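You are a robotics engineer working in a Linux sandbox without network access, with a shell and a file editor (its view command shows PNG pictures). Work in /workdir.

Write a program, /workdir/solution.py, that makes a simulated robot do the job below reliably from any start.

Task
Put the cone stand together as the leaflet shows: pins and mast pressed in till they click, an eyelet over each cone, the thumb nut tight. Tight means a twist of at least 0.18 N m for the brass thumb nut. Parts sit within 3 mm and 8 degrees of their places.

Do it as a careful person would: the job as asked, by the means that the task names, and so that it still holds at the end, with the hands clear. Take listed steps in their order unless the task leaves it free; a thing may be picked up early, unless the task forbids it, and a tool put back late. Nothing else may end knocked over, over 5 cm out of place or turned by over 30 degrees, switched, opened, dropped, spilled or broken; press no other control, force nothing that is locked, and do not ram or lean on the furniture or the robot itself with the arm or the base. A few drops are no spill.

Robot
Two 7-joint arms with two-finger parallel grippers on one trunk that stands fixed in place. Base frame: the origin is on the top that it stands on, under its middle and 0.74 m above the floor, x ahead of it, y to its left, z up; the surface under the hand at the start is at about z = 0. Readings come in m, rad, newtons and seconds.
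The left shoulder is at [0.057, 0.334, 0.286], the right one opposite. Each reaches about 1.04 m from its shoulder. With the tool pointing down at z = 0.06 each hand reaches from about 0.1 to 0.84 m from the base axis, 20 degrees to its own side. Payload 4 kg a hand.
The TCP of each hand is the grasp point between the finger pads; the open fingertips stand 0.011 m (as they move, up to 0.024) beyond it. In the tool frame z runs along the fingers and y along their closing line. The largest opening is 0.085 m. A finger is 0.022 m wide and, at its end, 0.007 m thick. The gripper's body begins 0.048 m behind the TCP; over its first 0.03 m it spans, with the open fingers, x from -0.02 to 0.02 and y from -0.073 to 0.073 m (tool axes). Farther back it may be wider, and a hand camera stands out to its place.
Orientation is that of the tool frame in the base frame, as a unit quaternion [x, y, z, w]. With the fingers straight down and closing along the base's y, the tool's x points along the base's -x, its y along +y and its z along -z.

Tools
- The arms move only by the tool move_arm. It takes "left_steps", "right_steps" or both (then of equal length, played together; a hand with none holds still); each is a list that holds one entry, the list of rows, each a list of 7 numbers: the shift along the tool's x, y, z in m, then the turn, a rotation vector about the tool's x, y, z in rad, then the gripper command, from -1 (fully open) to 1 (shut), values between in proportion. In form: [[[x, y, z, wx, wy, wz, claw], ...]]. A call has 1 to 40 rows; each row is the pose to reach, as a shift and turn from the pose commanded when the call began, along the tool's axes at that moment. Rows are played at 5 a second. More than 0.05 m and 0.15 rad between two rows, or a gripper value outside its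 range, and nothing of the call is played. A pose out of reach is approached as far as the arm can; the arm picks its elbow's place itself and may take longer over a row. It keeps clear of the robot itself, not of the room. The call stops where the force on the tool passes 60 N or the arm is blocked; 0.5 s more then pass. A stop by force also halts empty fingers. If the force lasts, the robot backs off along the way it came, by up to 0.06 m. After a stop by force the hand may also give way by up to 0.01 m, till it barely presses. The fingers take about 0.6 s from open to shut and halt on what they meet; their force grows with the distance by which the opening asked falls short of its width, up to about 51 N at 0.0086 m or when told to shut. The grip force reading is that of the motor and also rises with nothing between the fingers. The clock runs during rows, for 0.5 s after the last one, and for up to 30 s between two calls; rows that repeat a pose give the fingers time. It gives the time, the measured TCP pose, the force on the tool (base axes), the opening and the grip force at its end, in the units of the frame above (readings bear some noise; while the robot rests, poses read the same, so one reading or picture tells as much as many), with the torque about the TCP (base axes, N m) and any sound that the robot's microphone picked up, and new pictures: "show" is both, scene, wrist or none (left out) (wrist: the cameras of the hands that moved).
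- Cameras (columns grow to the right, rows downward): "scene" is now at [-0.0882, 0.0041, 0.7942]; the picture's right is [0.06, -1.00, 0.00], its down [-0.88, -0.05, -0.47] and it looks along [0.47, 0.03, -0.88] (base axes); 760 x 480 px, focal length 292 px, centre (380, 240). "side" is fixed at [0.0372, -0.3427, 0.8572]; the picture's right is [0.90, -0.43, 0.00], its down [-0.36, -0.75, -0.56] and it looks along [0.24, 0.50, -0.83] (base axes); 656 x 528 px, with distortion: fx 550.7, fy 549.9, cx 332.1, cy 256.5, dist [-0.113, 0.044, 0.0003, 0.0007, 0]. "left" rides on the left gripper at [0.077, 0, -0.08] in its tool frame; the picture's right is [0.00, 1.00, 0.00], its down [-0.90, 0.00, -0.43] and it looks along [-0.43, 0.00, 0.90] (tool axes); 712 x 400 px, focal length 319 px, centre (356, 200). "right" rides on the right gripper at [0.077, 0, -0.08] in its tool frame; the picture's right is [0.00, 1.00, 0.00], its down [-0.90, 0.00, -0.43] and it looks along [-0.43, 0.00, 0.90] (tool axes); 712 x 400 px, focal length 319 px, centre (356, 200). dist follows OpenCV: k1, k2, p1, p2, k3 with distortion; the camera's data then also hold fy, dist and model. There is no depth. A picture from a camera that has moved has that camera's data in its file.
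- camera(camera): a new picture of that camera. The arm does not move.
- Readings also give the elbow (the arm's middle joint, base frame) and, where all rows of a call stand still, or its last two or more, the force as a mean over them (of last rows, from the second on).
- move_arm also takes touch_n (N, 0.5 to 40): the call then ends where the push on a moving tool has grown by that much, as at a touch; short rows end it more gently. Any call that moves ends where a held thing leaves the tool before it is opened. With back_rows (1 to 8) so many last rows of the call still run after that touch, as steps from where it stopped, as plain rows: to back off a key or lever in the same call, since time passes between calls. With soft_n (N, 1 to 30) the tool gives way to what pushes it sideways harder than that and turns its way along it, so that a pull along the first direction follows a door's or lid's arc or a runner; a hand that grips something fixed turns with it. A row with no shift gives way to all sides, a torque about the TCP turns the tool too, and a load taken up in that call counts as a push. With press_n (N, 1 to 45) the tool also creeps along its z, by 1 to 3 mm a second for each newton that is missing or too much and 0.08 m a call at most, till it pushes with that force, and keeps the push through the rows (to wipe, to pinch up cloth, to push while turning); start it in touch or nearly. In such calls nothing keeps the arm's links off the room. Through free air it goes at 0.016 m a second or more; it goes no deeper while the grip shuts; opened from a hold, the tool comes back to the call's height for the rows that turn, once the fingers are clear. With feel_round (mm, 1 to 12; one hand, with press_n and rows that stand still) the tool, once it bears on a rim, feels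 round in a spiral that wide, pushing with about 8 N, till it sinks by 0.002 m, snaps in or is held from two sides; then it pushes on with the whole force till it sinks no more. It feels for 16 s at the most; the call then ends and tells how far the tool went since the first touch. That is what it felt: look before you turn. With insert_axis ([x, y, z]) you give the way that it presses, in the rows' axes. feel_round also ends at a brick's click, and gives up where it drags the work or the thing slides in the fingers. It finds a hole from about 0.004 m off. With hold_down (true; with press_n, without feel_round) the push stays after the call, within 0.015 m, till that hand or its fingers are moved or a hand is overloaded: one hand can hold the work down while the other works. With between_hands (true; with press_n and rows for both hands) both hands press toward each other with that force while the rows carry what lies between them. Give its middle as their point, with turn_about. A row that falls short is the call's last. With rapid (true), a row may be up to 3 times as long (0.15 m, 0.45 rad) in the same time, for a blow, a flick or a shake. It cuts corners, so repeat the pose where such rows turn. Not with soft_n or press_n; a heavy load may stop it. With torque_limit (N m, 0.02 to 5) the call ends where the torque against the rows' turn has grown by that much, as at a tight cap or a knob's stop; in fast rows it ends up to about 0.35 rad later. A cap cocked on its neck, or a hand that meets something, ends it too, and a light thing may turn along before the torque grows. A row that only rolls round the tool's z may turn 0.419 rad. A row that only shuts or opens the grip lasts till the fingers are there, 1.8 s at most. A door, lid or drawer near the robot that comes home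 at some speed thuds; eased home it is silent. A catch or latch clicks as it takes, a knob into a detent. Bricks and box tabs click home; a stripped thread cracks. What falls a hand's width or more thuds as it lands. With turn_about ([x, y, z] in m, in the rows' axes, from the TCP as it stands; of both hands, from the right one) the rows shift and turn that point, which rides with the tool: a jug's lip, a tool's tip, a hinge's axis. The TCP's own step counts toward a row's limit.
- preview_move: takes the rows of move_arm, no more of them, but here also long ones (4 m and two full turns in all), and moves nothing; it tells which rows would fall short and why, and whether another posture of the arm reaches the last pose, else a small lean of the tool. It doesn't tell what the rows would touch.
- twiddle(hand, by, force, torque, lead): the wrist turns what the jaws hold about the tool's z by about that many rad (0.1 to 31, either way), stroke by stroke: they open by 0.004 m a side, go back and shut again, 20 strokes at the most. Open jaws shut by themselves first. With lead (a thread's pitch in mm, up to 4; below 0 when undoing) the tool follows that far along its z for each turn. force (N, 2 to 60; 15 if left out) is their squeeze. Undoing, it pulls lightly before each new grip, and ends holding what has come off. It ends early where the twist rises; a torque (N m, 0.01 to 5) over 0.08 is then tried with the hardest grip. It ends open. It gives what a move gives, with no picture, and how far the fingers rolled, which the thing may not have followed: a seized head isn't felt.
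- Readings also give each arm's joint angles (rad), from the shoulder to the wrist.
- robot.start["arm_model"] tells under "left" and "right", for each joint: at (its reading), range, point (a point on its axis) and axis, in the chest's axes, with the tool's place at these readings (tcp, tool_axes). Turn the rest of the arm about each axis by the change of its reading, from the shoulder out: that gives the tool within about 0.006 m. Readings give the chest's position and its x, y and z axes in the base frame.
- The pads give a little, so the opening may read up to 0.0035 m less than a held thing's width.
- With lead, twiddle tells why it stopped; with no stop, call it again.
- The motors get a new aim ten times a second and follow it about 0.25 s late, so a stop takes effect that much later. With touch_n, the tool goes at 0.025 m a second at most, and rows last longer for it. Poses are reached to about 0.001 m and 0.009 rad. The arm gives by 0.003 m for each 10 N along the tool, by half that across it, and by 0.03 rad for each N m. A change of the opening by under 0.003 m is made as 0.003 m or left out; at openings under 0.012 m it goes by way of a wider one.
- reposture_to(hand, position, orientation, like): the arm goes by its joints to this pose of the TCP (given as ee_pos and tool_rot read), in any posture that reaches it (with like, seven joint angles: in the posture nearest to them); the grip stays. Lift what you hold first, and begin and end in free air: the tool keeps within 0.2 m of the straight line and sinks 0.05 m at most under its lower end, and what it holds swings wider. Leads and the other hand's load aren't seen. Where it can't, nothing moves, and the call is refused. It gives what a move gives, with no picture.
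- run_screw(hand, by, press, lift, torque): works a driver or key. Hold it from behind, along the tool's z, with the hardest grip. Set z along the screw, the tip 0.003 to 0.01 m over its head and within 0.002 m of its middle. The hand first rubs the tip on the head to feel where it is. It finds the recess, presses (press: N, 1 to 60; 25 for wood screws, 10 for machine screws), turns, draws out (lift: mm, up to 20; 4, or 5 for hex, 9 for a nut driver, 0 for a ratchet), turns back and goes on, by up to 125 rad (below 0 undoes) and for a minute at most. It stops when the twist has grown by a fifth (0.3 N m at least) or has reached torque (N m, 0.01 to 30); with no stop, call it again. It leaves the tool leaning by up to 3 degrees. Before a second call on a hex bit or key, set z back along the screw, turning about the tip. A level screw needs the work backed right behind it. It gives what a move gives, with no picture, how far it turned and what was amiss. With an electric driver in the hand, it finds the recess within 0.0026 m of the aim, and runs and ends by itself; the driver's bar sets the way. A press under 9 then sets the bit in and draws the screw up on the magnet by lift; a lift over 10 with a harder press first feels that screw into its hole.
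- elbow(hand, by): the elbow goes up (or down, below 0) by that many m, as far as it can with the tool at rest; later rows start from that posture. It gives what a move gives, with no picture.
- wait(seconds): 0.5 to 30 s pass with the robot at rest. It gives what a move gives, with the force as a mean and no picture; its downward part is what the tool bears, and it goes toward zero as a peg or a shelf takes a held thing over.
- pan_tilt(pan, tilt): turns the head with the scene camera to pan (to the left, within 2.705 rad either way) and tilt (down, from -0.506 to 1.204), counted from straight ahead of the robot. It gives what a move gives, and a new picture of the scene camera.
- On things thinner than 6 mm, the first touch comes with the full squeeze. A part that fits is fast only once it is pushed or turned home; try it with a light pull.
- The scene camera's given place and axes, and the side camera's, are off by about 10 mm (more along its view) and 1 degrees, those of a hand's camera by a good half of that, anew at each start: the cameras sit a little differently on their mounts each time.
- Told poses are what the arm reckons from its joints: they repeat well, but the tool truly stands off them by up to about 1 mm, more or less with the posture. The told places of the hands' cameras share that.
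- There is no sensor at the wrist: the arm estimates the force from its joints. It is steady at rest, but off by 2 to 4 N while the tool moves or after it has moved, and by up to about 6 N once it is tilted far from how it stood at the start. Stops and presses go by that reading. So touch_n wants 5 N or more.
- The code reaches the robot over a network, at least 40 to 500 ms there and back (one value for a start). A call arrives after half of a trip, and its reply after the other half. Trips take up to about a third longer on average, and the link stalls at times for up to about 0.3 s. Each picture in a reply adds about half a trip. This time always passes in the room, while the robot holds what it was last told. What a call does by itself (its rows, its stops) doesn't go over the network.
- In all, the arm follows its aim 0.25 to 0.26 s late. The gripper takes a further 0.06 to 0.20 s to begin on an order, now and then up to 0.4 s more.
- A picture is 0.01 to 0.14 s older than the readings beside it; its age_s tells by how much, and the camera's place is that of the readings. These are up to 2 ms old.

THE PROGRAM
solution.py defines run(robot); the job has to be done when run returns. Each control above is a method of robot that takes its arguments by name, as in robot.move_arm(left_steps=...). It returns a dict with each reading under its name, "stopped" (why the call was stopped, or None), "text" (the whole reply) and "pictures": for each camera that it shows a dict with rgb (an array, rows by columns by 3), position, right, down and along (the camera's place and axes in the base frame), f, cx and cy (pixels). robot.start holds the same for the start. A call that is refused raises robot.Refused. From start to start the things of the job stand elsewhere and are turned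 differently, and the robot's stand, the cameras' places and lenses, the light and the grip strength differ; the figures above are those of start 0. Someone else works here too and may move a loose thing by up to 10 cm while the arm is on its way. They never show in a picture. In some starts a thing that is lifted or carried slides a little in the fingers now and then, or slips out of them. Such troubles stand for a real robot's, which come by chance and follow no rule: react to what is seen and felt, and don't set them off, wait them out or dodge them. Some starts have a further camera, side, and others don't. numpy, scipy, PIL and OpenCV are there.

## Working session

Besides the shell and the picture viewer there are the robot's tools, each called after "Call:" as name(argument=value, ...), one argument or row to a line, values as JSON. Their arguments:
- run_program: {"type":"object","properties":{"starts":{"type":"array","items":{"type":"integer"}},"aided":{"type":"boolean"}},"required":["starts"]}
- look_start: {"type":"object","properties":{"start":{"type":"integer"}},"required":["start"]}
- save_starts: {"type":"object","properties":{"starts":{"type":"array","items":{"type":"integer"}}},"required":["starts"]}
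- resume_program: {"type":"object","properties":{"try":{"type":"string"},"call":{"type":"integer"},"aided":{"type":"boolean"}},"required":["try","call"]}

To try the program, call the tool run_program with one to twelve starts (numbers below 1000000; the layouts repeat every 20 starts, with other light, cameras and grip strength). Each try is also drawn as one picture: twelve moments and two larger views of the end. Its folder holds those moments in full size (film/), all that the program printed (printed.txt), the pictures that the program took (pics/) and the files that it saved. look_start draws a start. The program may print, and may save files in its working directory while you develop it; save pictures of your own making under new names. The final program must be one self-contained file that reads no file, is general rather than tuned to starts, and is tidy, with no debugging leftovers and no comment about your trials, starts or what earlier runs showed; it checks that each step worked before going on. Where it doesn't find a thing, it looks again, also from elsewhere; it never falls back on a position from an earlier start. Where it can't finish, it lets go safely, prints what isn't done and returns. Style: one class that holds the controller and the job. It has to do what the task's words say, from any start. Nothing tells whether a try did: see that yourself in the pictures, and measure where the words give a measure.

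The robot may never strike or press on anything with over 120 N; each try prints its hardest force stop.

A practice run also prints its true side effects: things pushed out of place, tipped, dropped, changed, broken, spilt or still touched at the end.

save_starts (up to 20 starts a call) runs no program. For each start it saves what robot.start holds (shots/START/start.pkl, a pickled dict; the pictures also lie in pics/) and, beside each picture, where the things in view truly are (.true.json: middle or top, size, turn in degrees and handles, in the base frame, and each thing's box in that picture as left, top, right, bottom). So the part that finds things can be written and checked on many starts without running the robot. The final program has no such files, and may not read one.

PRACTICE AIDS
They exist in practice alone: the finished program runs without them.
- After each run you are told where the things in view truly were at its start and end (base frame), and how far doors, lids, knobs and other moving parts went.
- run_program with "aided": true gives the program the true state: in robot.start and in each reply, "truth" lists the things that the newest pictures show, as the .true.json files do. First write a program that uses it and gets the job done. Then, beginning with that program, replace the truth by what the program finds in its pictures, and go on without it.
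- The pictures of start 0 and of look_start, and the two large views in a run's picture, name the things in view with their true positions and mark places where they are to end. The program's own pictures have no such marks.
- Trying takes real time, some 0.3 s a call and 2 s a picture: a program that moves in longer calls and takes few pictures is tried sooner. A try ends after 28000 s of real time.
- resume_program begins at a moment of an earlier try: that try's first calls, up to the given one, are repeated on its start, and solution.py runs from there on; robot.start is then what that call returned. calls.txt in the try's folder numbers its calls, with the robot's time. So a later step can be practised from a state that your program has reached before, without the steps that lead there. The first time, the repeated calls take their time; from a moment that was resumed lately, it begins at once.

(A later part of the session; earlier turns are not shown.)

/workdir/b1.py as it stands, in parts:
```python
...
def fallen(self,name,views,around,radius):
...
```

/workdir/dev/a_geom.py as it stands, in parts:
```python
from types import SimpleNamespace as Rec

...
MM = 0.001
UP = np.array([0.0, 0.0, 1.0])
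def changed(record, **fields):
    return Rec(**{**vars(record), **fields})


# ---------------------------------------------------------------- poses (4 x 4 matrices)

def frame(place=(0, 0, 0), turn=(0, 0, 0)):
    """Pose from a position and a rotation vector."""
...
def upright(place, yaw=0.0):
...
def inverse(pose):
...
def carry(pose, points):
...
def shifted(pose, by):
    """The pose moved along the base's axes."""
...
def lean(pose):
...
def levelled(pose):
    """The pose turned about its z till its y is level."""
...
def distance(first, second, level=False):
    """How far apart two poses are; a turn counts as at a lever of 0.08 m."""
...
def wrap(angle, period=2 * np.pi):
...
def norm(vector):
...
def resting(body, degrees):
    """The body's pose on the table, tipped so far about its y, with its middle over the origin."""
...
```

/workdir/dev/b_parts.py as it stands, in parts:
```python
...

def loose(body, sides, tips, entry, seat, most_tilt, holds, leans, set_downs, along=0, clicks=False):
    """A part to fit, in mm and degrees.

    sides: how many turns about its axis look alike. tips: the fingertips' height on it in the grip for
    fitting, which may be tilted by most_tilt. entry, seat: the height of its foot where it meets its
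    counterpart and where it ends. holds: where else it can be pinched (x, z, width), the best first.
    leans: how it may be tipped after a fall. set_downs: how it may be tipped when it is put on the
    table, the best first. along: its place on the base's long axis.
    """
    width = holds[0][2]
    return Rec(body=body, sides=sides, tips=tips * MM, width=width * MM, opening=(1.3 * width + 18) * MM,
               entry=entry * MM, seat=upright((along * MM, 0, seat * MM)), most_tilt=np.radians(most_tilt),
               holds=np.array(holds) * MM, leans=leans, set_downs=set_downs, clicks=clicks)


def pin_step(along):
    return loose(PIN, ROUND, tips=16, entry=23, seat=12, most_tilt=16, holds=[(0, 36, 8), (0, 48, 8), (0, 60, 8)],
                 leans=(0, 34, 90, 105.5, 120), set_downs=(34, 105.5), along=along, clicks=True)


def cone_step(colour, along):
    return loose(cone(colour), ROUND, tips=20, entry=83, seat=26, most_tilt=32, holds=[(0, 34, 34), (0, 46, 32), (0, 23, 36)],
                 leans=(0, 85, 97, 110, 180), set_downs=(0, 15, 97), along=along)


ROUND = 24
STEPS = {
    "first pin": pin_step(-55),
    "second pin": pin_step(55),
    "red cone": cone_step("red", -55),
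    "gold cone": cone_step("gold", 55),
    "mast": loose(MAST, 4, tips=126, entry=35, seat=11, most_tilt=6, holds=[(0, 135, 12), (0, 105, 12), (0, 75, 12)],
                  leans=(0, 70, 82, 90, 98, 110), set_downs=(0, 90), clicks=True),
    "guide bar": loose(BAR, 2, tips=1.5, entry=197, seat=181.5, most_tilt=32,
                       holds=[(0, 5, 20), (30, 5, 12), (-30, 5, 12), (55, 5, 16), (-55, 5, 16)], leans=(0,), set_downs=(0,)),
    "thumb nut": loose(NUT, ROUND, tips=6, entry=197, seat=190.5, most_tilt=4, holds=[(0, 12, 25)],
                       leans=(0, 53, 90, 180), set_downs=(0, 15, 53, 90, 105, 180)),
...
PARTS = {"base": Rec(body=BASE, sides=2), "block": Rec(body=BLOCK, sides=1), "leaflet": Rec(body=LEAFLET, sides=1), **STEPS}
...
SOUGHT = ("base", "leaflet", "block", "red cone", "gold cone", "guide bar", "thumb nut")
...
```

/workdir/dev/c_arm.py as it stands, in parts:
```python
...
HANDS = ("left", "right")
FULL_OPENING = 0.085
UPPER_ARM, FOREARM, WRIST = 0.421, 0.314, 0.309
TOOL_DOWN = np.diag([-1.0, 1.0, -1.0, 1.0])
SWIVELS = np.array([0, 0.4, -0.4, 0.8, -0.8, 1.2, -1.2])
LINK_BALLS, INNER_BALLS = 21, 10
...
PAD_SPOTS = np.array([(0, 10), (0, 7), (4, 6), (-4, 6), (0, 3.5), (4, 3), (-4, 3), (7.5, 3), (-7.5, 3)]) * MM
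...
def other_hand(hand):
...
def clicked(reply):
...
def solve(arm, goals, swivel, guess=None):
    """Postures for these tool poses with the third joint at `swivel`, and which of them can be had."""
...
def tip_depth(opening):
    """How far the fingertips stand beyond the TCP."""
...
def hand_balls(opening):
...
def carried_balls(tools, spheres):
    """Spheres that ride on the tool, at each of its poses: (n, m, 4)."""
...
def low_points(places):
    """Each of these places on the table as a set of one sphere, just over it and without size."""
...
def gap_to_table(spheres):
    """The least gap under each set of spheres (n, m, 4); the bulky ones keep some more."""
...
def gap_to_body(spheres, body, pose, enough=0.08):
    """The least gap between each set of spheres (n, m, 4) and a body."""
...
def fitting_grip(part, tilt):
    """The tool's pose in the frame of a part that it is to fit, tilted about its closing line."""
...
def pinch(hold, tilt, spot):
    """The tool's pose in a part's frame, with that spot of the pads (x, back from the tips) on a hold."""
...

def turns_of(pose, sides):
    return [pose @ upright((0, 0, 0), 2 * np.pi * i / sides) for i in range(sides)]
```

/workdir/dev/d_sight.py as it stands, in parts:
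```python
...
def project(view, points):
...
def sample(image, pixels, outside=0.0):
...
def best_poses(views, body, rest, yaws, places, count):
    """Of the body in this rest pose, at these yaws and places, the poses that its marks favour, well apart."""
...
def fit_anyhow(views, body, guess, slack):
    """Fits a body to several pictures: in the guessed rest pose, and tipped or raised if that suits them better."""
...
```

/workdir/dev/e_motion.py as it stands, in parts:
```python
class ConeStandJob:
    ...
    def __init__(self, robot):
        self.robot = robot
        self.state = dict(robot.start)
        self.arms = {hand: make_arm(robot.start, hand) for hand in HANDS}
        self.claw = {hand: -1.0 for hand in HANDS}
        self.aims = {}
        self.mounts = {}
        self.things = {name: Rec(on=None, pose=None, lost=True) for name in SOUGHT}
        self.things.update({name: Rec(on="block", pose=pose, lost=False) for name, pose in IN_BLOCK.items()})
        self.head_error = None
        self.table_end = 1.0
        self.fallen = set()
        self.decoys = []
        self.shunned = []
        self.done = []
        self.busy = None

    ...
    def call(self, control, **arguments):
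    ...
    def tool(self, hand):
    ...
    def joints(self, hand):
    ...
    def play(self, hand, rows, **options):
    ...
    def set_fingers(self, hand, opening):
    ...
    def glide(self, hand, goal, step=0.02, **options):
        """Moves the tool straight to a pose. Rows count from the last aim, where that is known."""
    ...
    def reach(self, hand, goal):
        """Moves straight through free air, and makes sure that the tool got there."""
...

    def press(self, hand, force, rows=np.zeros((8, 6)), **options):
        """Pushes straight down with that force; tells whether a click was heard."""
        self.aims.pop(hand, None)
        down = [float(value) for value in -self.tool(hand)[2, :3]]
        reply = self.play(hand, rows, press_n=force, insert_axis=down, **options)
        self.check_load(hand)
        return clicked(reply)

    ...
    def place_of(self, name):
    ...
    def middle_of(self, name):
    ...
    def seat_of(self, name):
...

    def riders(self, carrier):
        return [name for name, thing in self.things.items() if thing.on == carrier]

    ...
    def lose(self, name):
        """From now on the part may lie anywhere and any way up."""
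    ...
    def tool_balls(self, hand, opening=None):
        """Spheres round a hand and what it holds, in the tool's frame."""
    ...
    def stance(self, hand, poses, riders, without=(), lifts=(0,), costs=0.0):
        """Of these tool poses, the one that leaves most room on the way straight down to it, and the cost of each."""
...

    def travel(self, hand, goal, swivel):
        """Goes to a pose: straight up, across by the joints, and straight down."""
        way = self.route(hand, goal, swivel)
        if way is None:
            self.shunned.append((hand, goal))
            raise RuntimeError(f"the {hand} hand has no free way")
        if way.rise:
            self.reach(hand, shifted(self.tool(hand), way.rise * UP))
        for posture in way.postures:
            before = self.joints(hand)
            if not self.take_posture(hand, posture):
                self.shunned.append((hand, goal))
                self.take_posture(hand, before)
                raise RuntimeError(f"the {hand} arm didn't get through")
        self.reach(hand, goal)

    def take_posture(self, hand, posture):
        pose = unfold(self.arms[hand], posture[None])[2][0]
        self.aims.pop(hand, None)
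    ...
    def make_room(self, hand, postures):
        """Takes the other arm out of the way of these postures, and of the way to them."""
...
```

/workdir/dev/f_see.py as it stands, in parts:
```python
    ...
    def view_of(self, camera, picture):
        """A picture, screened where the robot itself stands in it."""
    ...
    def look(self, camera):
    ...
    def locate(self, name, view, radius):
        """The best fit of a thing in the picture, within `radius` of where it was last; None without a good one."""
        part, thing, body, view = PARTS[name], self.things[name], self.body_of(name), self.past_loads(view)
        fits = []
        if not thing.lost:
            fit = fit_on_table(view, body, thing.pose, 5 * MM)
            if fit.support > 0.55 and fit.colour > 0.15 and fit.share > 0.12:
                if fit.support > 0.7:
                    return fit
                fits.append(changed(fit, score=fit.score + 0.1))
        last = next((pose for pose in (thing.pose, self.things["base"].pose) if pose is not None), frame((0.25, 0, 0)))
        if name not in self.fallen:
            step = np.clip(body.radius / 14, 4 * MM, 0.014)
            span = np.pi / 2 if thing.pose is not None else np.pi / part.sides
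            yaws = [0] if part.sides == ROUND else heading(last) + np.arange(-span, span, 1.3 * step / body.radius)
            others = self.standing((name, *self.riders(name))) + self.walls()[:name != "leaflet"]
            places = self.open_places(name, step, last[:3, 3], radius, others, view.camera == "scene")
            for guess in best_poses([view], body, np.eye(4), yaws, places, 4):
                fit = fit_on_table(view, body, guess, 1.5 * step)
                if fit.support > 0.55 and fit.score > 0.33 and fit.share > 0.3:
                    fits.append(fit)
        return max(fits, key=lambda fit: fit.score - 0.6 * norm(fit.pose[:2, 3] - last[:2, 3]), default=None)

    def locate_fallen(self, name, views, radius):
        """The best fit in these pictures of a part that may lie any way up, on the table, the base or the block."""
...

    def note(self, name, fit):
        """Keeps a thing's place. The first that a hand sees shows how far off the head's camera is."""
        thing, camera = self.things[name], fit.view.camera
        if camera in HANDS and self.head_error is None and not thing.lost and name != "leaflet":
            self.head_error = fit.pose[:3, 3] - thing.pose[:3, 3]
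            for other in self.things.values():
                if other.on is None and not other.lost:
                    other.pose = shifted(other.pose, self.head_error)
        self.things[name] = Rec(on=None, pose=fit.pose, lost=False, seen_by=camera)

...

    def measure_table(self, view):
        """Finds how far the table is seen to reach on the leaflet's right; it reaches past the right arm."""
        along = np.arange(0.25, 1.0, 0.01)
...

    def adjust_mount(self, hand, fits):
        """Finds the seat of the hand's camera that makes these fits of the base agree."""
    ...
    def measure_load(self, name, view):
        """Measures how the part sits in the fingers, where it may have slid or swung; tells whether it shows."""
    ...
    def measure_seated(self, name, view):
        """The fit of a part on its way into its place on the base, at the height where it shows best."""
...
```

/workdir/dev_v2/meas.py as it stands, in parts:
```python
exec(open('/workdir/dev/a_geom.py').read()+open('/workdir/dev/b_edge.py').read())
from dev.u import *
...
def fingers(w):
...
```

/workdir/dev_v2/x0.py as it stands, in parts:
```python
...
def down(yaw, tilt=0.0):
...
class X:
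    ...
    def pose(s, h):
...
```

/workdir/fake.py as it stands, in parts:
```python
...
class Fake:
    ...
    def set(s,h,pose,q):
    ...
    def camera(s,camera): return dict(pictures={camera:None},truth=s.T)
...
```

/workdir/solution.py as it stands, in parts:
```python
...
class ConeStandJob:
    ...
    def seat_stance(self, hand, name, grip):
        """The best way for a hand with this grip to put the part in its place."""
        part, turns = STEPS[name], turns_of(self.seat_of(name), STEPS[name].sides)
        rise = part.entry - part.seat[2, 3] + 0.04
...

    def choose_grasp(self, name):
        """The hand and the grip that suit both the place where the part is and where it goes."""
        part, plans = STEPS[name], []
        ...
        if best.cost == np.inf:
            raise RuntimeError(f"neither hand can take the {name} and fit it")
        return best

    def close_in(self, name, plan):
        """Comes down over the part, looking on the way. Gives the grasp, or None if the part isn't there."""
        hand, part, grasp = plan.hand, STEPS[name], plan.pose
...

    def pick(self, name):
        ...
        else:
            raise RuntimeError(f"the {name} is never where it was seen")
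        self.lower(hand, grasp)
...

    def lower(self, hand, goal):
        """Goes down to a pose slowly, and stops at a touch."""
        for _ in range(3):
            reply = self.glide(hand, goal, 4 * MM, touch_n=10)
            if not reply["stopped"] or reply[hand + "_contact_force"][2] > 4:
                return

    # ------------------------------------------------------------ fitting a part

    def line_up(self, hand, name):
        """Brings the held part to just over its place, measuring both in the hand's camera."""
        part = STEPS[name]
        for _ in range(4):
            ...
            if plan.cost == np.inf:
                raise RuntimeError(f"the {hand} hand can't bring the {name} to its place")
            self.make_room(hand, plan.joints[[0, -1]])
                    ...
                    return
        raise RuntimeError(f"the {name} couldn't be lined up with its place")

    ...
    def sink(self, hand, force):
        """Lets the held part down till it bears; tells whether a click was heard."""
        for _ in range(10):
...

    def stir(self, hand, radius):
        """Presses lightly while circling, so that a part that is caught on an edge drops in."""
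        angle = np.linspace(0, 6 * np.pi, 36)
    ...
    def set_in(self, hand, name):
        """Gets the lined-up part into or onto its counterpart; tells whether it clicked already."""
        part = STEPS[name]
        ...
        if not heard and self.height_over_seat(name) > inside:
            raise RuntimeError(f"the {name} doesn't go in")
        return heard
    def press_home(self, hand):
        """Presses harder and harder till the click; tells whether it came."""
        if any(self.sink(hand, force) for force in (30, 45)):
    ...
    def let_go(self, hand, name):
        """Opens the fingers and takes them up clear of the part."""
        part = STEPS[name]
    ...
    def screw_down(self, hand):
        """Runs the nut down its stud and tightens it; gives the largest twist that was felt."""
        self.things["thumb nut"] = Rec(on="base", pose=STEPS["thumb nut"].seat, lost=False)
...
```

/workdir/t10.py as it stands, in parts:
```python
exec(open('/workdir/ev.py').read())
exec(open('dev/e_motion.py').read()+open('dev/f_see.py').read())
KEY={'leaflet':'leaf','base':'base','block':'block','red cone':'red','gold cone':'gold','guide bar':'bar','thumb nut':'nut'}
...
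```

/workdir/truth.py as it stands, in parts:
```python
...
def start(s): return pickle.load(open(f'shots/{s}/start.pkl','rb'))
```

View /workdir/start0/pics/000_scene.png

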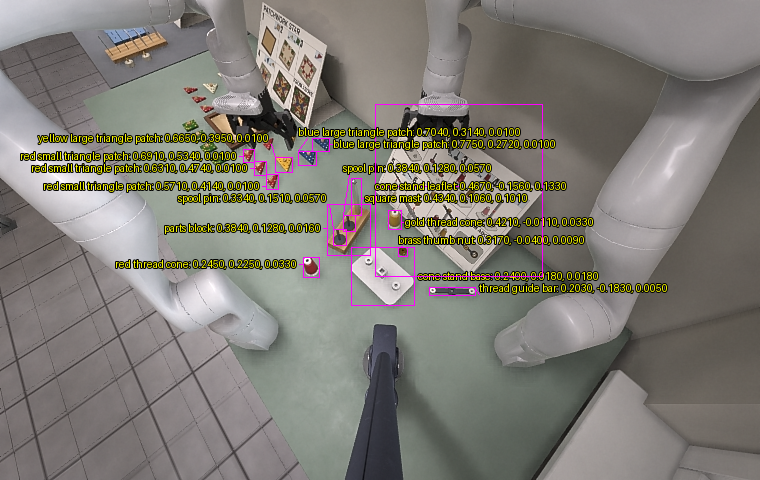

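```bash
cd /workdir && python3 - <<'E'
import re
def sub(f,a,b,n=1):
    s=open(f).read(); assert s.count(a)>=1,(f,a); open(f,'w').write(s.replace(a,b) if n==0 else s.replace(a,b,n))
sub('dev/a_geom.py','from types import SimpleNamespace as Rec','from itertools import chain, product\nfrom types import SimpleNamespace as Rec')
sub('dev/a_geom.py','''    return Rec(**{**vars(record), **fields})
''','''    return Rec(**{**vars(record), **fields})


def cheapest(plans):
    return min(plans, key=lambda plan: plan.cost, default=Rec(cost=np.inf))
''')
# parts table
sub('dev/b_parts.py','def loose(body, sides, tips, entry, seat, most_tilt,','def loose(body, sides, tips, entry, inside, seat, most_tilt,')
sub('dev/b_parts.py','''entry, seat: the height of its foot where it meets its
    counterpart and where it ends. holds: where else it can be pinched (x, z, width), the best first.
''','''entry, inside, seat: the height of its foot where it meets
    its counterpart, where it stays by itself and where it ends. holds: where else it can be pinched
    (x, z, width), the best first.
''')
sub('dev/b_parts.py','entry=entry * MM, seat=','entry=entry * MM, inside=inside * MM, top=body.corners[:, 2].max(),\n               seat=')
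sub('dev/b_parts.py','entry=23, seat=12','entry=23, inside=19.5, seat=12')
sub('dev/b_parts.py','entry=83, seat=26','entry=83, inside=29, seat=26')
sub('dev/b_parts.py','entry=35, seat=11','entry=35, inside=31.5, seat=11')
sub('dev/b_parts.py','entry=197, seat=181.5','entry=197, inside=184, seat=181.5')
sub('dev/b_parts.py','entry=197, seat=190.5, most_tilt=4, holds=[(0, 12, 25)]','entry=197, inside=198, seat=190.5, most_tilt=4, holds=[(0, 12, 25), (0, 9.5, 25)]')
sub('dev/c_arm.py','SWIVELS = ','YAWS = np.arange(12) * np.pi / 6\nSWIVELS = ')
sub('dev/c_arm.py','''def turns_of(''','''def slant(load):
    """How far a part with this pose in the tool's frame is tilted against the fingers."""
    return np.pi - lean(load)


def turns_of(''')
sub('dev/e_motion.py','''        self.shunned = []
''','''        self.shunned = []
        self.doubts = set()
''')
sub('dev/e_motion.py','''    def travel(self, hand, goal, swivel):
        """Goes to a pose: straight up, across by the joints, and straight down."""
''','''    def travel(self, hand, goal, swivel, opening=None):
        """Goes to a pose: straight up, across by the joints, and straight down. Fingers narrow before, and widen after."""
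        if opening is not None and opening < self.state[hand + "_width"]:
            self.set_fingers(hand, opening)
''')
sub('dev/e_motion.py','''                raise RuntimeError(f"the {hand} arm didn't get through")
        self.reach(hand, goal)
''','''                raise RuntimeError(f"the {hand} arm didn't get through")
        self.reach(hand, goal)
        if opening is not None:
            self.set_fingers(hand, opening)
''')
sub('dev/e_motion.py','''    def press(self, hand''','''    def lower(self, hand, goal):
        """Goes down to a pose slowly, and stops at a touch."""
        before = self.state[hand + "_contact_force"][2]
        for _ in range(3):
            reply = self.glide(hand, goal, 4 * MM, touch_n=10)
            if not reply["stopped"] or reply[hand + "_contact_force"][2] > before + 5:
                return

    def rise(self, hand, height):
        self.glide(hand, shifted(self.tool(hand), height * UP), 0.01)

    def press(self, hand''')
sub('dev/e_motion.py','''    def riders(self''','''    def begun(self, name):
        """Whether the part is so far in or on its counterpart that it stays there."""
        place, seat = self.place_of(name), self.seat_of(name)
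        return norm((place - seat)[:2, 3]) < 3 * MM and lean(place) < 0.15 and seat[2, 3] - 0.01 < place[2, 3] < STEPS[name].inside

    def riders(self''')
s=open('dev/f_see.py').read()
a=s.index('    def note(self'); b=s.index('    def measure_table')
s=s[:a]+'''    def sight(self, name, view, radius):
        """Keeps a thing's place if it shows near the last one. The first that a hand sees tells how far off the head's camera is."""
        thing, fit = self.things[name], self.locate(name, view, radius)
        if fit is None:
            return None
        if view.camera in HANDS and self.head_error is None and not thing.lost and name != "leaflet":
            self.head_error = fit.pose[:3, 3] - thing.pose[:3, 3]
            for other in self.things.values():
                if other.on is None and not other.lost:
                    other.pose = shifted(other.pose, self.head_error)
        self.things[name] = Rec(on=None, pose=fit.pose, lost=False, seen_by=view.camera)
        return fit

    def spot(self, name, view):
        """Measures a thing, or its carrier, that a hand's picture should show; gives the fit, or None if it doesn't show."""
        name = self.things[name].on or name
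        thing, fit = self.things[name], self.sight(name, view, 0.16)
        if fit is None and name not in self.fallen:
            thing.lost = True
            if thing.seen_by == "scene":
                self.decoys.append((name, thing.pose[:3, 3]))
        self.refresh(view, name)
        return fit

    def refresh(self, view, but=None):
        """Measures anew whatever stands in plain view of a hand."""
        for name, thing in self.things.items():
            if name != but and thing.on is None and not thing.lost:
                pixels = project(view, carry(thing.pose, PARTS[name].body.edges[:, :3]))
                if sample(view.free, pixels).mean() > (0.2 if name == "leaflet" else 0.7):
                    self.sight(name, view, 0.05 if name == "leaflet" else 0.13)

'''+s[b:]
s=s.replace('''        fits = []
        for degrees in part.leans:
            sides, body = part.sides if degrees % 180 == 0 else 1, part.body
            yaws = [0] if sides == ROUND else np.arange(0, 2 * np.pi / sides, min(1.3 * step / body.radius, 0.4))
            if degrees == 0:
                body = changed(body, edges=body.edges[body.edges[:, 2] > 0], main_edges=body.edges[body.edges[:, 2] > 0])
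            for guess in best_poses(views, body, resting(body, degrees), yaws, np.vstack(floors), 7):
                fit = fit_anyhow(views, body, guess, 1.5 * step)
                fit.score -= 0.3 * norm(carry(fit.pose, body.middle)[:2] - last[:2])
                if fit.share > 0.3 and carry(fit.pose, body.corners)[:, 2].min() > -4 * MM:
                    fits.append(fit)
        return''','''        guesses, fits = [] if self.things[name].lost else [self.place_of(name)], []
        for degrees in part.leans:
            sides = part.sides if degrees % 180 == 0 else 1
            yaws = [0] if sides == ROUND else np.arange(0, 2 * np.pi / sides, min(1.3 * step / part.body.radius, 0.4))
            guesses += best_poses(views, part.body, resting(part.body, degrees), yaws, np.vstack(floors), 7)
        for guess in guesses:
            edges = part.body.edges[(part.body.edges[:, 2] > 0) | (lean(guess) > 0.1)]
            fit = fit_anyhow(views, changed(part.body, edges=edges, main_edges=edges), guess, 1.5 * step)
            fit.score -= 0.3 * norm(carry(fit.pose, part.body.middle)[:2] - last[:2])
            if fit.share > 0.3 and carry(fit.pose, part.body.corners)[:, 2].min() > -4 * MM:
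                fits.append(fit)
        return''')
open('dev/f_see.py','w').write(s)
E
cat > dev/f_look.py <<'E'

    # ------------------------------------------------------------ looking for things

    def survey(self):
        """Finds every thing in the pictures of the start, and looks round for those that they miss."""
        views = {camera: self.view_of(camera, self.robot.start["pictures"][camera]) for camera in ("scene", *HANDS)}
        for name in SOUGHT:
            self.sight(name, views["scene"], 0.7)
        self.find("leaflet")
        self.measure_table(views["scene"])
        for hand in HANDS:
            self.refresh(views[hand])
        for name in SOUGHT:
            self.find(name)

    def look_from(self, hands, poses, costs):
        """A hand's picture from the best of these tool poses; None if there is no getting there."""
        loads = {hand: self.riders(hand) for hand in HANDS}
        plan = cheapest(self.stance(hand, poses, self.tool_balls(hand) if loads[hand] else hand_balls(FULL_OPENING),
                                    (other_hand(hand),), costs=costs + 3 * (hand not in self.mounts))
                        for hand in hands if not loads[other_hand(hand)])
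        if plan.cost == np.inf:
            return None
        try:
            self.make_room(plan.hand, plan.joints)
            self.travel(plan.hand, plan.pose, plan.swivel, None if loads[plan.hand] else FULL_OPENING)
        except RuntimeError as trouble:
            if self.riders(plan.hand) != loads[plan.hand]:
                raise
            print(f"Can't look from there: {trouble}.")
            return None
        return self.look(plan.hand)

    def views_round(self, place, heights):
        """One hand's pictures of a place from different sides, with the tool at these heights or a little over."""
        hands, sides = HANDS, []
        options = np.array(list(product((0, 0.05, 0.1), (0.05, -0.02, 0.12), YAWS)))
        for height in heights:
            poses = np.array([upright((*place[:2], height + more), yaw) @ TOOL_DOWN @ frame((back, 0, 0)) for more, back, yaw in options])
            costs = 15 * options[:, 0] + 20 * np.abs(options[:, 1] - 0.05)
            view = self.look_from(hands, poses, costs + sum(3 * np.clip(poses[:, :3, 0] @ side + 0.3, 0, 2) for side in sides))
            if view is not None:
                hands = [view.camera]
                sides.append(self.tool(view.camera)[:3, 0])
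                yield view

    def lookouts(self, last):
        """Pictures from elsewhere: the head's and the hands' from above, those nearest to a thing's last pose first."""
        if self.things["leaflet"].lost:
            pan, tilt = self.state["head pan, tilt"]
            for turn, nod in ((0, -0.3), (-0.5, -0.1), (0.5, -0.1), (0, 0)):
                yield self.view_of("scene", self.call("pan_tilt", pan=pan + turn, tilt=tilt + nod)["pictures"]["scene"])
            return
        places = carry(self.place_of("leaflet"), [(x, y, 0) for x in (0, 0.2, -0.2, 0.36, -0.36) for y in (-0.24, -0.42)])
        if last is not None:
            yield from self.views_round(last[:3, 3], (0.28, 0.28))
            places = sorted(places, key=lambda place: norm(place - last[:3, 3]))
        for place in places:
            yield self.look("scene")
            yield from self.views_round(place, (0.28,))

    def find(self, name):
        """Makes sure that the place of the thing, or of its carrier, is known."""
        name = self.things[name].on or name
        last = self.things[name].pose
        if not self.things[name].lost:
            return
        if name in self.fallen and norm((last - self.seat_of(name))[:2, 3]) < 0.04 and self.seen_in_place(name):
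            return
        for _ in range(3):
            if any(self.search(name, view) for view in self.lookouts(last)):
                return
            self.decoys = []
            if name in STEPS and last is not None:
                self.fallen.add(name)
        raise LookupError(f"the {name} isn't to be seen")

    def search(self, name, view):
        """Looks for a lost thing all over a picture; tells whether it was found."""
        if name not in self.fallen:
            return self.sight(name, view, 0.7) is not None
        fit = self.locate_fallen(name, [view], 0.7)
        return fit.score > 0.3 and self.inspect(name, fit.pose)

    def inspect(self, name, guess):
        """Measures from three sides how a part lies that should be near this pose; tells whether it is there."""
        last, self.things[name] = self.things[name], Rec(on=None, pose=guess, lost=False)
        place, heights = self.middle_of(name), (0.3, 0.28, 0.28) if name == "mast" else (0.18, 0.13, 0.13)
        views = list(self.views_round(place, heights))
        while views and views[0].camera not in self.mounts:
            self.calibrate(views[0].camera)
            views = list(self.views_round(place, heights))
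        fit = self.locate_fallen(name, views, 0.1) if len(views) > 1 else Rec(score=0.0)
        if fit.score < 0.45:
            self.things[name] = changed(last, lost=True)
            self.decoys.append((name, place))
            return False
        lying = STEPS[name].sides > 2 and abs(fit.pose[2, 2]) < 0.9
        self.things[name] = Rec(on=None, pose=levelled(fit.pose) if lying else fit.pose, lost=False)
        return True

    def seen_in_place(self, name, least=0.5):
        """Looks from up to three sides whether the part is in or on its counterpart, and how far up it stands."""
        part, last, fits = STEPS[name], self.things[name], []
        self.things[name] = Rec(on="base", pose=part.seat, lost=False)
        height = part.entry + part.top + 0.04
        for view in chain([self.look(self.busy)], self.views_round(self.seat_of(name)[:3, 3], (height, height))):
            self.sight("base", view, 0.1)
            fits.append(self.measure_seated(name, view))
            if fits[-1].support > 0.6 and fits[-1].pose[2, 3] < part.seat[2, 3] + 2.5 * MM:
                fits = fits[-1:]
                break
        best = max(fits, key=lambda fit: fit.support)
        if best.support > least:
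            self.things[name].pose = shifted(part.seat, max(best.pose[2, 3] - part.seat[2, 3], 0) * UP)
        else:
            self.things[name] = last
            self.lose(name)
        return best.support > least

    def calibrate(self, hand):
        """Learns how the hand's camera really sits, from views of the base all round."""
        for _ in range(4):
            fits = []
            rolls = np.array([2.3, 0.8, -0.8, -2.3]) * (1 if self.joints(hand)[6] > 0 else -1)
            for roll, wanted, aside in zip(rolls, (0.25, 0.13, 0.21, 0.13), (0, 0.03, -0.04, -0.02)):
                self.find("base")
                poses = np.array([upright((*self.place_of("base")[:2, 3], height), yaw) @ TOOL_DOWN @ frame((0, aside, 0))
                                  for height in (0.13, 0.17, 0.21, 0.25) for yaw in np.arange(18) * np.pi / 9])
                costs = np.abs(solve(self.arms[hand], poses, 0)[0][:, 6] - roll) + 10 * np.abs(poses[:, 2, 3] - wanted)
                view = self.look_from([hand], poses, costs)
                fits.append(view and self.spot("base", view))
                if fits[-1] is None or distance(fits[0].pose, fits[-1].pose) > 0.035:
                    break
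            else:
                return self.adjust_mount(hand, fits)
        raise RuntimeError(f"the {hand} hand gets no good views of the base")
E
cat > dev/g_job.py <<'E'

    # ------------------------------------------------------------ taking a part

    def seat_stance(self, hand, name, grip):
        """The best way for a hand with this grip to put the part in its place."""
        part, turns = STEPS[name], turns_of(self.seat_of(name), STEPS[name].sides)
        rise = part.entry - part.seat[2, 3] + 0.04
        poses = np.array([turn @ grip for turn in turns])
        costs = -0.6 * np.clip(((self.place_of("base")[:3, 3] - poses[:, :3, 3]) * poses[:, :3, 0]).sum(1) / 0.055, -1, 0)
        if name == "thumb nut":
            costs = np.abs(solve(self.arms[hand], poses, 0)[0][:, 6] - 1.0 * self.arms[hand].axes[6, 2])
        return self.stance(hand, poses, hand_balls(part.opening), (name, other_hand(hand)), (0, rise / 2, max(rise, 0.09)), costs)

    def grasp_stance(self, hand, name, poses, opening, costs):
        costs = costs + 10 * np.abs(poses[:, 2, 1]) + 1.5 * (hand not in self.mounts) + 1.0 * (hand != self.busy)
        return self.stance(hand, poses, hand_balls(opening), (name, other_hand(hand)), (0, 0.03, 0.07, 0.12), costs)

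    def fitting_grasp(self, name):
        """The hand and the grip that suit both the place where the part is and where it goes."""
        part, plans = STEPS[name], []
        for tilt in (0, 0.25, -0.25, 0.5, -0.5):
            if abs(tilt) > part.most_tilt or cheapest(plans).cost < 4:
                break
            grip = fitting_grip(part, tilt)
            poses = np.array(turns_of(self.place_of(name), part.sides)) @ grip
            poses = poses[(np.abs(poses[:, 2, 1]) * (part.top - part.tips) < 8 * MM) & (poses[:, 2, 2] < -0.57)]
            for hand in HANDS if len(poses) else ():
                plan = self.grasp_stance(hand, name, poses, part.opening, 20 * abs(tilt))
                if plan.cost < np.inf:
                    seat = self.seat_stance(hand, name, grip)
                    plans.append(changed(plan, cost=plan.cost + seat.cost, seat=seat, grip=grip, width=part.width, opening=part.opening))
        return cheapest(plans)

    def turning_grasp(self, name):
        """Any pinch that the part's place leaves room for, with the tool as nearly along the part as may be."""
        part, obstacles, plans = STEPS[name], self.obstacles(), []
        turns = [turn for turn in turns_of(self.place_of(name), part.sides) if abs(turn[2, 1]) < 0.27]
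        for rank, hold in enumerate(part.holds):
            opening, options = hold[2] + 2 * FINGER_ROOM, []
            spheres = hand_balls(opening)
            for turn, leaning in product(turns[::1 + len(turns) // 13], (0, 0.3, -0.3, 0.6, -0.6, 0.8, -0.8, 0.95, -0.95)):
                tilt = wrap(np.arctan2(turn[2, 0], turn[2, 2]) + leaning)
                grips = np.array([pinch(hold, tilt, spot) for spot in PAD_SPOTS])
                placed = carried_balls(turn @ grips, spheres)
                gaps = np.min([gap_to_table(placed), *[gap_to_body(placed, *body, 0.01) for body in obstacles]], 0)
                options += [Rec(grip=grips[i], pose=turn @ grips[i], cost=10 * abs(tilt) + 0.4 * i + rank)
                            for i in np.flatnonzero(gaps > 1.3 * MM)[:1]]
            for hand in HANDS if options else ():
                plan = self.grasp_stance(hand, name, np.array([option.pose for option in options]), opening,
                                         np.array([option.cost for option in options]))
                if plan.cost < np.inf:
                    plans.append(changed(plan, seat=None, grip=options[plan.index].grip, width=hold[2], opening=opening))
        return cheapest(plans)

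    def overlap(self, name, tool, opening):
        """How far the tool has to rise till its fingertips are level with the part's top."""
        tips = carry(tool, [(x, 0, tip_depth(opening)) for x in (-0.011, 0.011)])
        return carry(self.place_of(name), STEPS[name].body.corners)[:, 2].max() - tips[:, 2].min()

    def close_in(self, name, plan):
        """Comes down over the part, looking on the way. Gives the grasp, or None if the part isn't there."""
        hand, grasp = plan.hand, plan.pose
        self.travel(hand, shifted(grasp, 0.12 * UP), plan.swivel, plan.opening)
        for _ in range(2):
            if self.spot(name, self.look(hand)) is None and name not in self.fallen:
                return None
            grasp = min((turn @ plan.grip for turn in turns_of(self.place_of(name), STEPS[name].sides)),
                        key=lambda pose: distance(pose, plan.pose))
            if distance(grasp, plan.pose) > (0.02 if plan.seat else 4 * MM):
                return None
            self.reach(hand, shifted(grasp, max(self.overlap(name, grasp, plan.width) + 0.012, 0.035) * UP))
        return grasp

    def pick(self, name):
        """Shuts a hand on the part; gives the plan, which has a seat if the grip is one for fitting."""
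        for _ in range(7):
            self.find(name)
            plan = self.fitting_grasp(name)
            if plan.cost == np.inf and not self.begun(name):
                plan = self.turning_grasp(name)
            if plan.cost == np.inf:
                self.shunned = []
                self.lose(name)
                raise RuntimeError(f"neither hand can take the {name}")
            hand = plan.hand
            self.make_room(hand, [posture for stance in (plan, plan.seat) if stance for posture in stance.joints[[0, -1]]])
            if hand not in self.mounts:
                self.calibrate(hand)
                continue
            grasp = self.close_in(name, plan)
            if grasp is not None:
                break
        else:
            raise RuntimeError(f"the {name} is never where it was seen")
        self.lower(hand, grasp)
        if distance(self.tool(hand), grasp) < 3 * MM:
            self.set_fingers(hand, 0)
        if abs(self.state[hand + "_width"] - plan.width) > 2.2 * MM + 0.07 * plan.width:
            self.set_fingers(hand, plan.opening)
            self.shunned.append((hand, grasp))
            self.lose(name)
            raise RuntimeError(f"the fingers didn't get hold of the {name}")
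        inside = inverse(self.tool(hand)) @ grasp @ inverse(plan.grip)
        inside[1, 3] = 0
        self.things[name] = Rec(on=hand, pose=inside, lost=False, width=plan.width)
        return plan

    def lift_out(self, hand, name):
        """Lifts the held part straight up, clear of whatever it stands in or on."""
        place = self.place_of(name)
        at_seat = norm((place - self.seat_of(name))[:2, 3]) < 0.01
        self.rise(hand, max(0.055, at_seat * (STEPS[name].entry + 0.03 - place[2, 3])))

    def take(self, name):
        """Gets the part into a grip for fitting, by turning it in stages if it lies wrong. Gives the hand."""
        for _ in range(7):
            plan = self.pick(name)
            if not self.begun(name):
                self.lift_out(plan.hand, name)
            if plan.seat:
                return plan.hand
            self.set_aside(plan.hand, name)
        raise RuntimeError(f"the {name} can't be got the right way up")

    # ------------------------------------------------------------ putting a part down

    def free_spots(self):
        """A few places on the table with room round them, near the base."""
        places = carry(self.place_of("leaflet"), [(x, y, 0) for x in np.linspace(-0.27, 0.3, 20) for y in np.linspace(-0.57, -0.18, 14)])
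        room = np.min([*[gap_to_body(low_points(places), *body, 0.2) for body in self.obstacles()],
                       *[norm(places[:, :2] - arm.points[0, :2]) - 0.12 for arm in self.arms.values()]], 0)
        costs, spots = 40 * np.clip(0.13 - room, 0, 1) + 4 * norm(places - self.place_of("base")[:3, 3]), []
        for _ in range(5):
            spots.append(Rec(place=places[costs.argmin()], cost=costs.min()))
            costs[norm(places - spots[-1].place) < 0.08] = np.inf
        return spots

    def choose_set_down(self, hand, name):
        """Where and how to put the held part down: as nearly upright as the grip allows, and handy to take again."""
        part, thing, spots = STEPS[name], self.things[name], self.free_spots()
        grip, spheres, without = inverse(thing.pose), hand_balls(thing.width + 2 * FINGER_ROOM), (other_hand(hand),)
        for degrees, gap, way in product(part.set_downs, (0, 3 * MM), (1, -1)):
            rest = shifted(resting(part.body, way * degrees), gap * UP)
            if (rest @ grip)[2, 2] > -0.5 or gap_to_table(carried_balls((rest @ grip)[None], spheres))[0] < 1.3 * MM:
                continue
            rests = np.array([upright(spot.place, yaw) @ rest for spot in spots for yaw in YAWS])
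            again = pinch(part.holds[0], -way * np.radians(max(degrees - 45, 0)), (0, -0.02))
            later = np.min([self.stance(hand, rests @ turn, spheres, without).each for turn in turns_of(again, 2)], 0)
            costs = np.repeat([spot.cost for spot in spots], len(YAWS)) + np.minimum(later, 10)
            plan = self.stance(hand, rests @ grip, spheres, without, (0, 0.04, 0.1), costs)
            if plan.cost < np.inf:
                return changed(plan, rest=rests[plan.index])
        raise RuntimeError(f"there is no room to put the {name} down")

    def set_aside(self, hand, name):
        """Puts the held part down on the table and looks how it has come to rest."""
        thing = self.things[name]
        for _ in range(3):
            plan = self.choose_set_down(hand, name)
            self.make_room(hand, plan.joints[[0, -1]])
            self.travel(hand, shifted(plan.pose, 0.04 * UP), plan.swivel)
            self.measure_load(name, self.look(hand))
            goal = plan.rest @ inverse(thing.pose)
            if distance(goal, plan.pose) < 1.5 * MM:
                break
        self.reach(hand, shifted(goal, 0.02 * UP))
        self.lower(hand, goal)
        self.let_go(hand, name, thing.width + 2 * FINGER_ROOM)
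        self.fallen.add(name)
        self.call("wait", seconds=2)
        self.inspect(name, self.place_of(name))

    def let_go(self, hand, name, opening):
        """Opens the fingers and takes them up clear of the part."""
        self.things[name] = Rec(on=None, pose=self.place_of(name), lost=False, seen_by=hand)
        self.set_fingers(hand, opening)
        self.rise(hand, self.overlap(name, self.tool(hand), opening) + 0.025)

    # ------------------------------------------------------------ fitting a part

    def doubt(self, name, reason):
        """Has a step done over for this reason, but only the first time that it comes up."""
        if (name, reason) not in self.doubts:
            self.doubts.add((name, reason))
            raise RuntimeError(reason)

    def line_up(self, hand, name):
        """Brings the held part to just over its place, measuring both in the hand's camera."""
        part, thing = STEPS[name], self.things[name]
        rise = part.entry - part.seat[2, 3]
        for _ in range(5):
            self.find("base")
            plan = self.seat_stance(hand, name, inverse(thing.pose))
            if plan.cost == np.inf:
                raise RuntimeError(f"the {hand} hand can't bring the {name} to its place")
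            self.make_room(hand, plan.joints[[0, -1]])
            self.travel(hand, shifted(plan.pose, (rise + 0.04) * UP), plan.swivel)
            for attempt in range(5):
                view = self.look(hand)
                if not self.measure_load(name, view):
                    self.doubt(name, f"the {name} doesn't show in the fingers as it should")
                if slant(thing.pose) > part.most_tilt:
                    raise RuntimeError(f"the {name} has swung in the fingers")
                if self.spot("base", view) is None:
                    break
                goal = min((turn @ inverse(thing.pose) for turn in turns_of(self.seat_of(name), part.sides)),
                           key=lambda pose: distance(pose, plan.pose))
                if distance(goal, plan.pose) > 0.04:
                    break
                goal = shifted(goal, (rise + 7 * MM) * UP)
                near = attempt > 0 and distance(self.tool(hand), goal) < 2 * MM
                self.reach(hand, goal)
                if near:
                    return
        raise RuntimeError(f"the {name} couldn't be lined up with its place")

    def height_over_seat(self, name):
        return self.place_of(name)[2, 3] - STEPS[name].seat[2, 3]

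    def sink(self, hand, force):
        """Lets the held part down till it bears; tells whether a click was heard."""
        for _ in range(10):
            before = self.tool(hand)[2, 3]
            if self.press(hand, force):
                return True
            if before - self.tool(hand)[2, 3] < 0.7 * MM:
                break
        return False

    def stir(self, hand, radius):
        """Presses lightly while circling, so that a part that is caught on an edge drops in."""
        angle = np.linspace(0, 6 * np.pi, 36)
        level = radius * np.sin(angle / 6)[:, None] * np.c_[np.cos(angle), np.sin(angle), 0 * angle]
        return self.press(hand, 6, np.c_[level @ self.tool(hand)[:3, :3], np.zeros((36, 3))])

    def set_in(self, hand, name):
        """Gets the lined-up part into or onto its counterpart; tells whether it clicked already."""
        part = STEPS[name]
        force = 16 if part.clicks else 7
        if part.entry - part.seat[2, 3] > 0.03:
            self.lower(hand, shifted(self.tool(hand), (2 * MM - self.height_over_seat(name)) * UP))
        heard = self.sink(hand, 7) or (part.clicks and self.sink(hand, force))
        for coax in (lambda: self.stir(hand, 1.2 * MM), lambda: self.stir(hand, 2.5 * MM),
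                     lambda: self.press(hand, 10, np.zeros((2, 6)), feel_round=5), None):
            if heard or self.place_of(name)[2, 3] < part.inside:
                return heard
            self.measure_load(name, self.look(hand))
            if self.begun(name):
                return False
            if coax is None or norm((self.place_of(name) - self.seat_of(name))[:2, 3]) > 5 * MM:
                raise RuntimeError(f"the {name} doesn't go in")
            heard = coax() or self.sink(hand, force)

    def press_home(self, hand):
        """Presses harder and harder till the click; tells whether it came."""
        if any(self.sink(hand, force) for force in (30, 45)):
            return True
        self.press(hand, 45, np.zeros((3, 6)))
        return clicked(self.glide(hand, shifted(self.tool(hand), -0.022 * UP), MM))

    def screw_down(self, hand):
        """Runs the nut down its stud and tightens it; gives the largest twist that was felt."""
        self.things["thumb nut"] = Rec(on="base", pose=STEPS["thumb nut"].seat, lost=False)
        self.aims.pop(hand, None)
        lowest = self.tool(hand)[2, 3] - 9 * MM
        for _ in range(6):
            stopped = self.call("twiddle", hand=hand, by=31, force=25, torque=0.25, lead=1.0)["stopped"]
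            if "twist" in (stopped or "") or self.tool(hand)[2, 3] < lowest:
                break
        twists, opening = [], STEPS["thumb nut"].width + 0.01
        self.set_fingers(hand, opening)
        stroke = np.linspace(0, 1, 13)[1:, None] * [0, 0, 0, 0, 0, 0.7]
        if self.joints(hand)[6] * self.arms[hand].axes[6, 2] < -1.9:
            self.play(hand, -stroke[3::4])
        while len(twists) < 2 or (max(twists) < 0.22 and len(twists) < 6):
            self.set_fingers(hand, 0)
            loaded = self.play(hand, stroke)[hand + "_moment"][2]
            self.set_fingers(hand, opening)
            twists.append(loaded - self.state[hand + "_moment"][2])
            self.play(hand, -stroke[3::4])
        return max(twists)

    def put_in(self, name):
        """Takes the part to its place, makes it fast and lets go; tells whether a click was heard."""
        part = STEPS[name]
        hand = self.things[name].on if self.things[name].on in HANDS else self.take(name)
        if not self.begun(name):
            self.line_up(hand, name)
        heard = self.set_in(hand, name)
        if part.clicks:
            heard = heard or self.press_home(hand)
            self.press(hand, 3)
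            if not heard:
                self.doubt(name, "no click was heard")
        twist = self.screw_down(hand) if name == "thumb nut" else np.inf
        self.let_go(hand, name, part.opening)
        if twist < 0.2:
            self.lose(name)
            raise RuntimeError(f"the twist rose to only {twist:.2f} N m")
        return heard

    def fit(self, name):
        """One go at a step. A cone or the bar that has dropped into its place needs no more than a look."""
        if self.things[name].on not in HANDS:
            self.find(name)
        settled = self.things[name].on not in HANDS and self.begun(name) and not STEPS[name].clicks and name != "thumb nut"
        heard = not settled and self.put_in(name)
        if not self.seen_in_place(name, 0.35 if heard else 0.5) or self.height_over_seat(name) > 3 * MM:
            raise RuntimeError(f"the {name} doesn't show in its place")

    # ------------------------------------------------------------ the job

    def recover(self, name, keep):
        """After a go that went wrong: gets the hand into free air. It keeps the part only if asked to and its grip is good."""
        hand, part = self.busy, STEPS[name]
        if self.things[name].on in HANDS:
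            hand = self.things[name].on
            good = self.measure_load(name, self.look(hand)) and slant(self.things[name].pose) < part.most_tilt
            if self.begun(name):
                self.let_go(hand, name, part.opening)
                self.lose(name)
            else:
                self.lift_out(hand, name)
                if not (keep and good and self.things[name].width == part.width):
                    self.set_aside(hand, name)
        elif hand is not None:
            if self.claw[hand] == 1 and self.state[hand + "_width"] > 3 * MM:
                self.set_fingers(hand, self.state[hand + "_width"] + 2 * FINGER_ROOM)
            self.rise(hand, np.clip((0.28 if name == "mast" else 0.15) - self.tool(hand)[2, 3], 0.04, 0.28))
            self.call("wait", seconds=3)

    def complete(self, name):
        """Does a step, with several goes if need be."""
        self.shunned, self.decoys = [], []
        for go in range(8):
            try:
                if go:
                    self.recover(name, keep=go % 2 == 1)
                return self.fit(name)
            except RuntimeError as trouble:
                print(f"{name.capitalize()}: {trouble}.")
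        raise RuntimeError(f"the {name} couldn't be fitted")

    def withdraw(self):
        """Puts down whatever a hand still holds, and takes the hand that was at work up and away."""
        for hand in HANDS:
            for name in self.riders(hand):
                with suppress(RuntimeError, LookupError):
                    self.recover(name, keep=False)
            for name in self.riders(hand):
                with suppress(RuntimeError):
                    self.lower(hand, shifted(self.tool(hand), -carry(self.place_of(name), STEPS[name].body.corners)[:, 2].min() * UP))
                    self.let_go(hand, name, self.things[name].width + 2 * FINGER_ROOM)
        if self.busy is not None:
            with suppress(RuntimeError):
                self.rise(self.busy, 0.08)

    def run(self):
        undone = list(STEPS)
        try:
            self.survey()
            while undone:
                self.complete(undone[0])
                undone.pop(0)
        except (RuntimeError, LookupError) as trouble:
            print(f"Giving up: {trouble}.")
        self.withdraw()
        print("Not fitted: " + ", ".join(undone) + "." if undone else "The cone stand is put together.")
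E
python3 - <<'E'
def sub(f,a,b,n=1):
    s=open(f).read(); assert s.count(a)>=1,(f,a); open(f,'w').write(s.replace(a,b,n))
sub('/workdir/dev/a_geom.py','from itertools','from contextlib import suppress\nfrom itertools')
sub('/workdir/dev/c_arm.py','FULL_OPENING = 0.085\n','FULL_OPENING, FINGER_ROOM = 0.085, 0.007\n')
sub('/workdir/dev/e_motion.py','        self.done = []\n','')
E
cat t4.py; cat t10.py; cat b4.py; cat fake.py | head -80
```

```text
exec(open('/workdir/ev.py').read())
exec(open('dev/e_motion.py').read()+open('dev/f_see.py').read())
import pickle
def setup(run):
    st=pickle.load(open(run+'/start.pkl','rb'));j=ConeStandJob(Rec(start=st));j.head_error=np.zeros(3);return j
def at(j,s):
    j.state.update(s['state']);j.things={k:Rec(**v) for k,v in s['things'].items()}
    return j.view_of(s['camera'],s['pic'])
def calib(j,shots,h):
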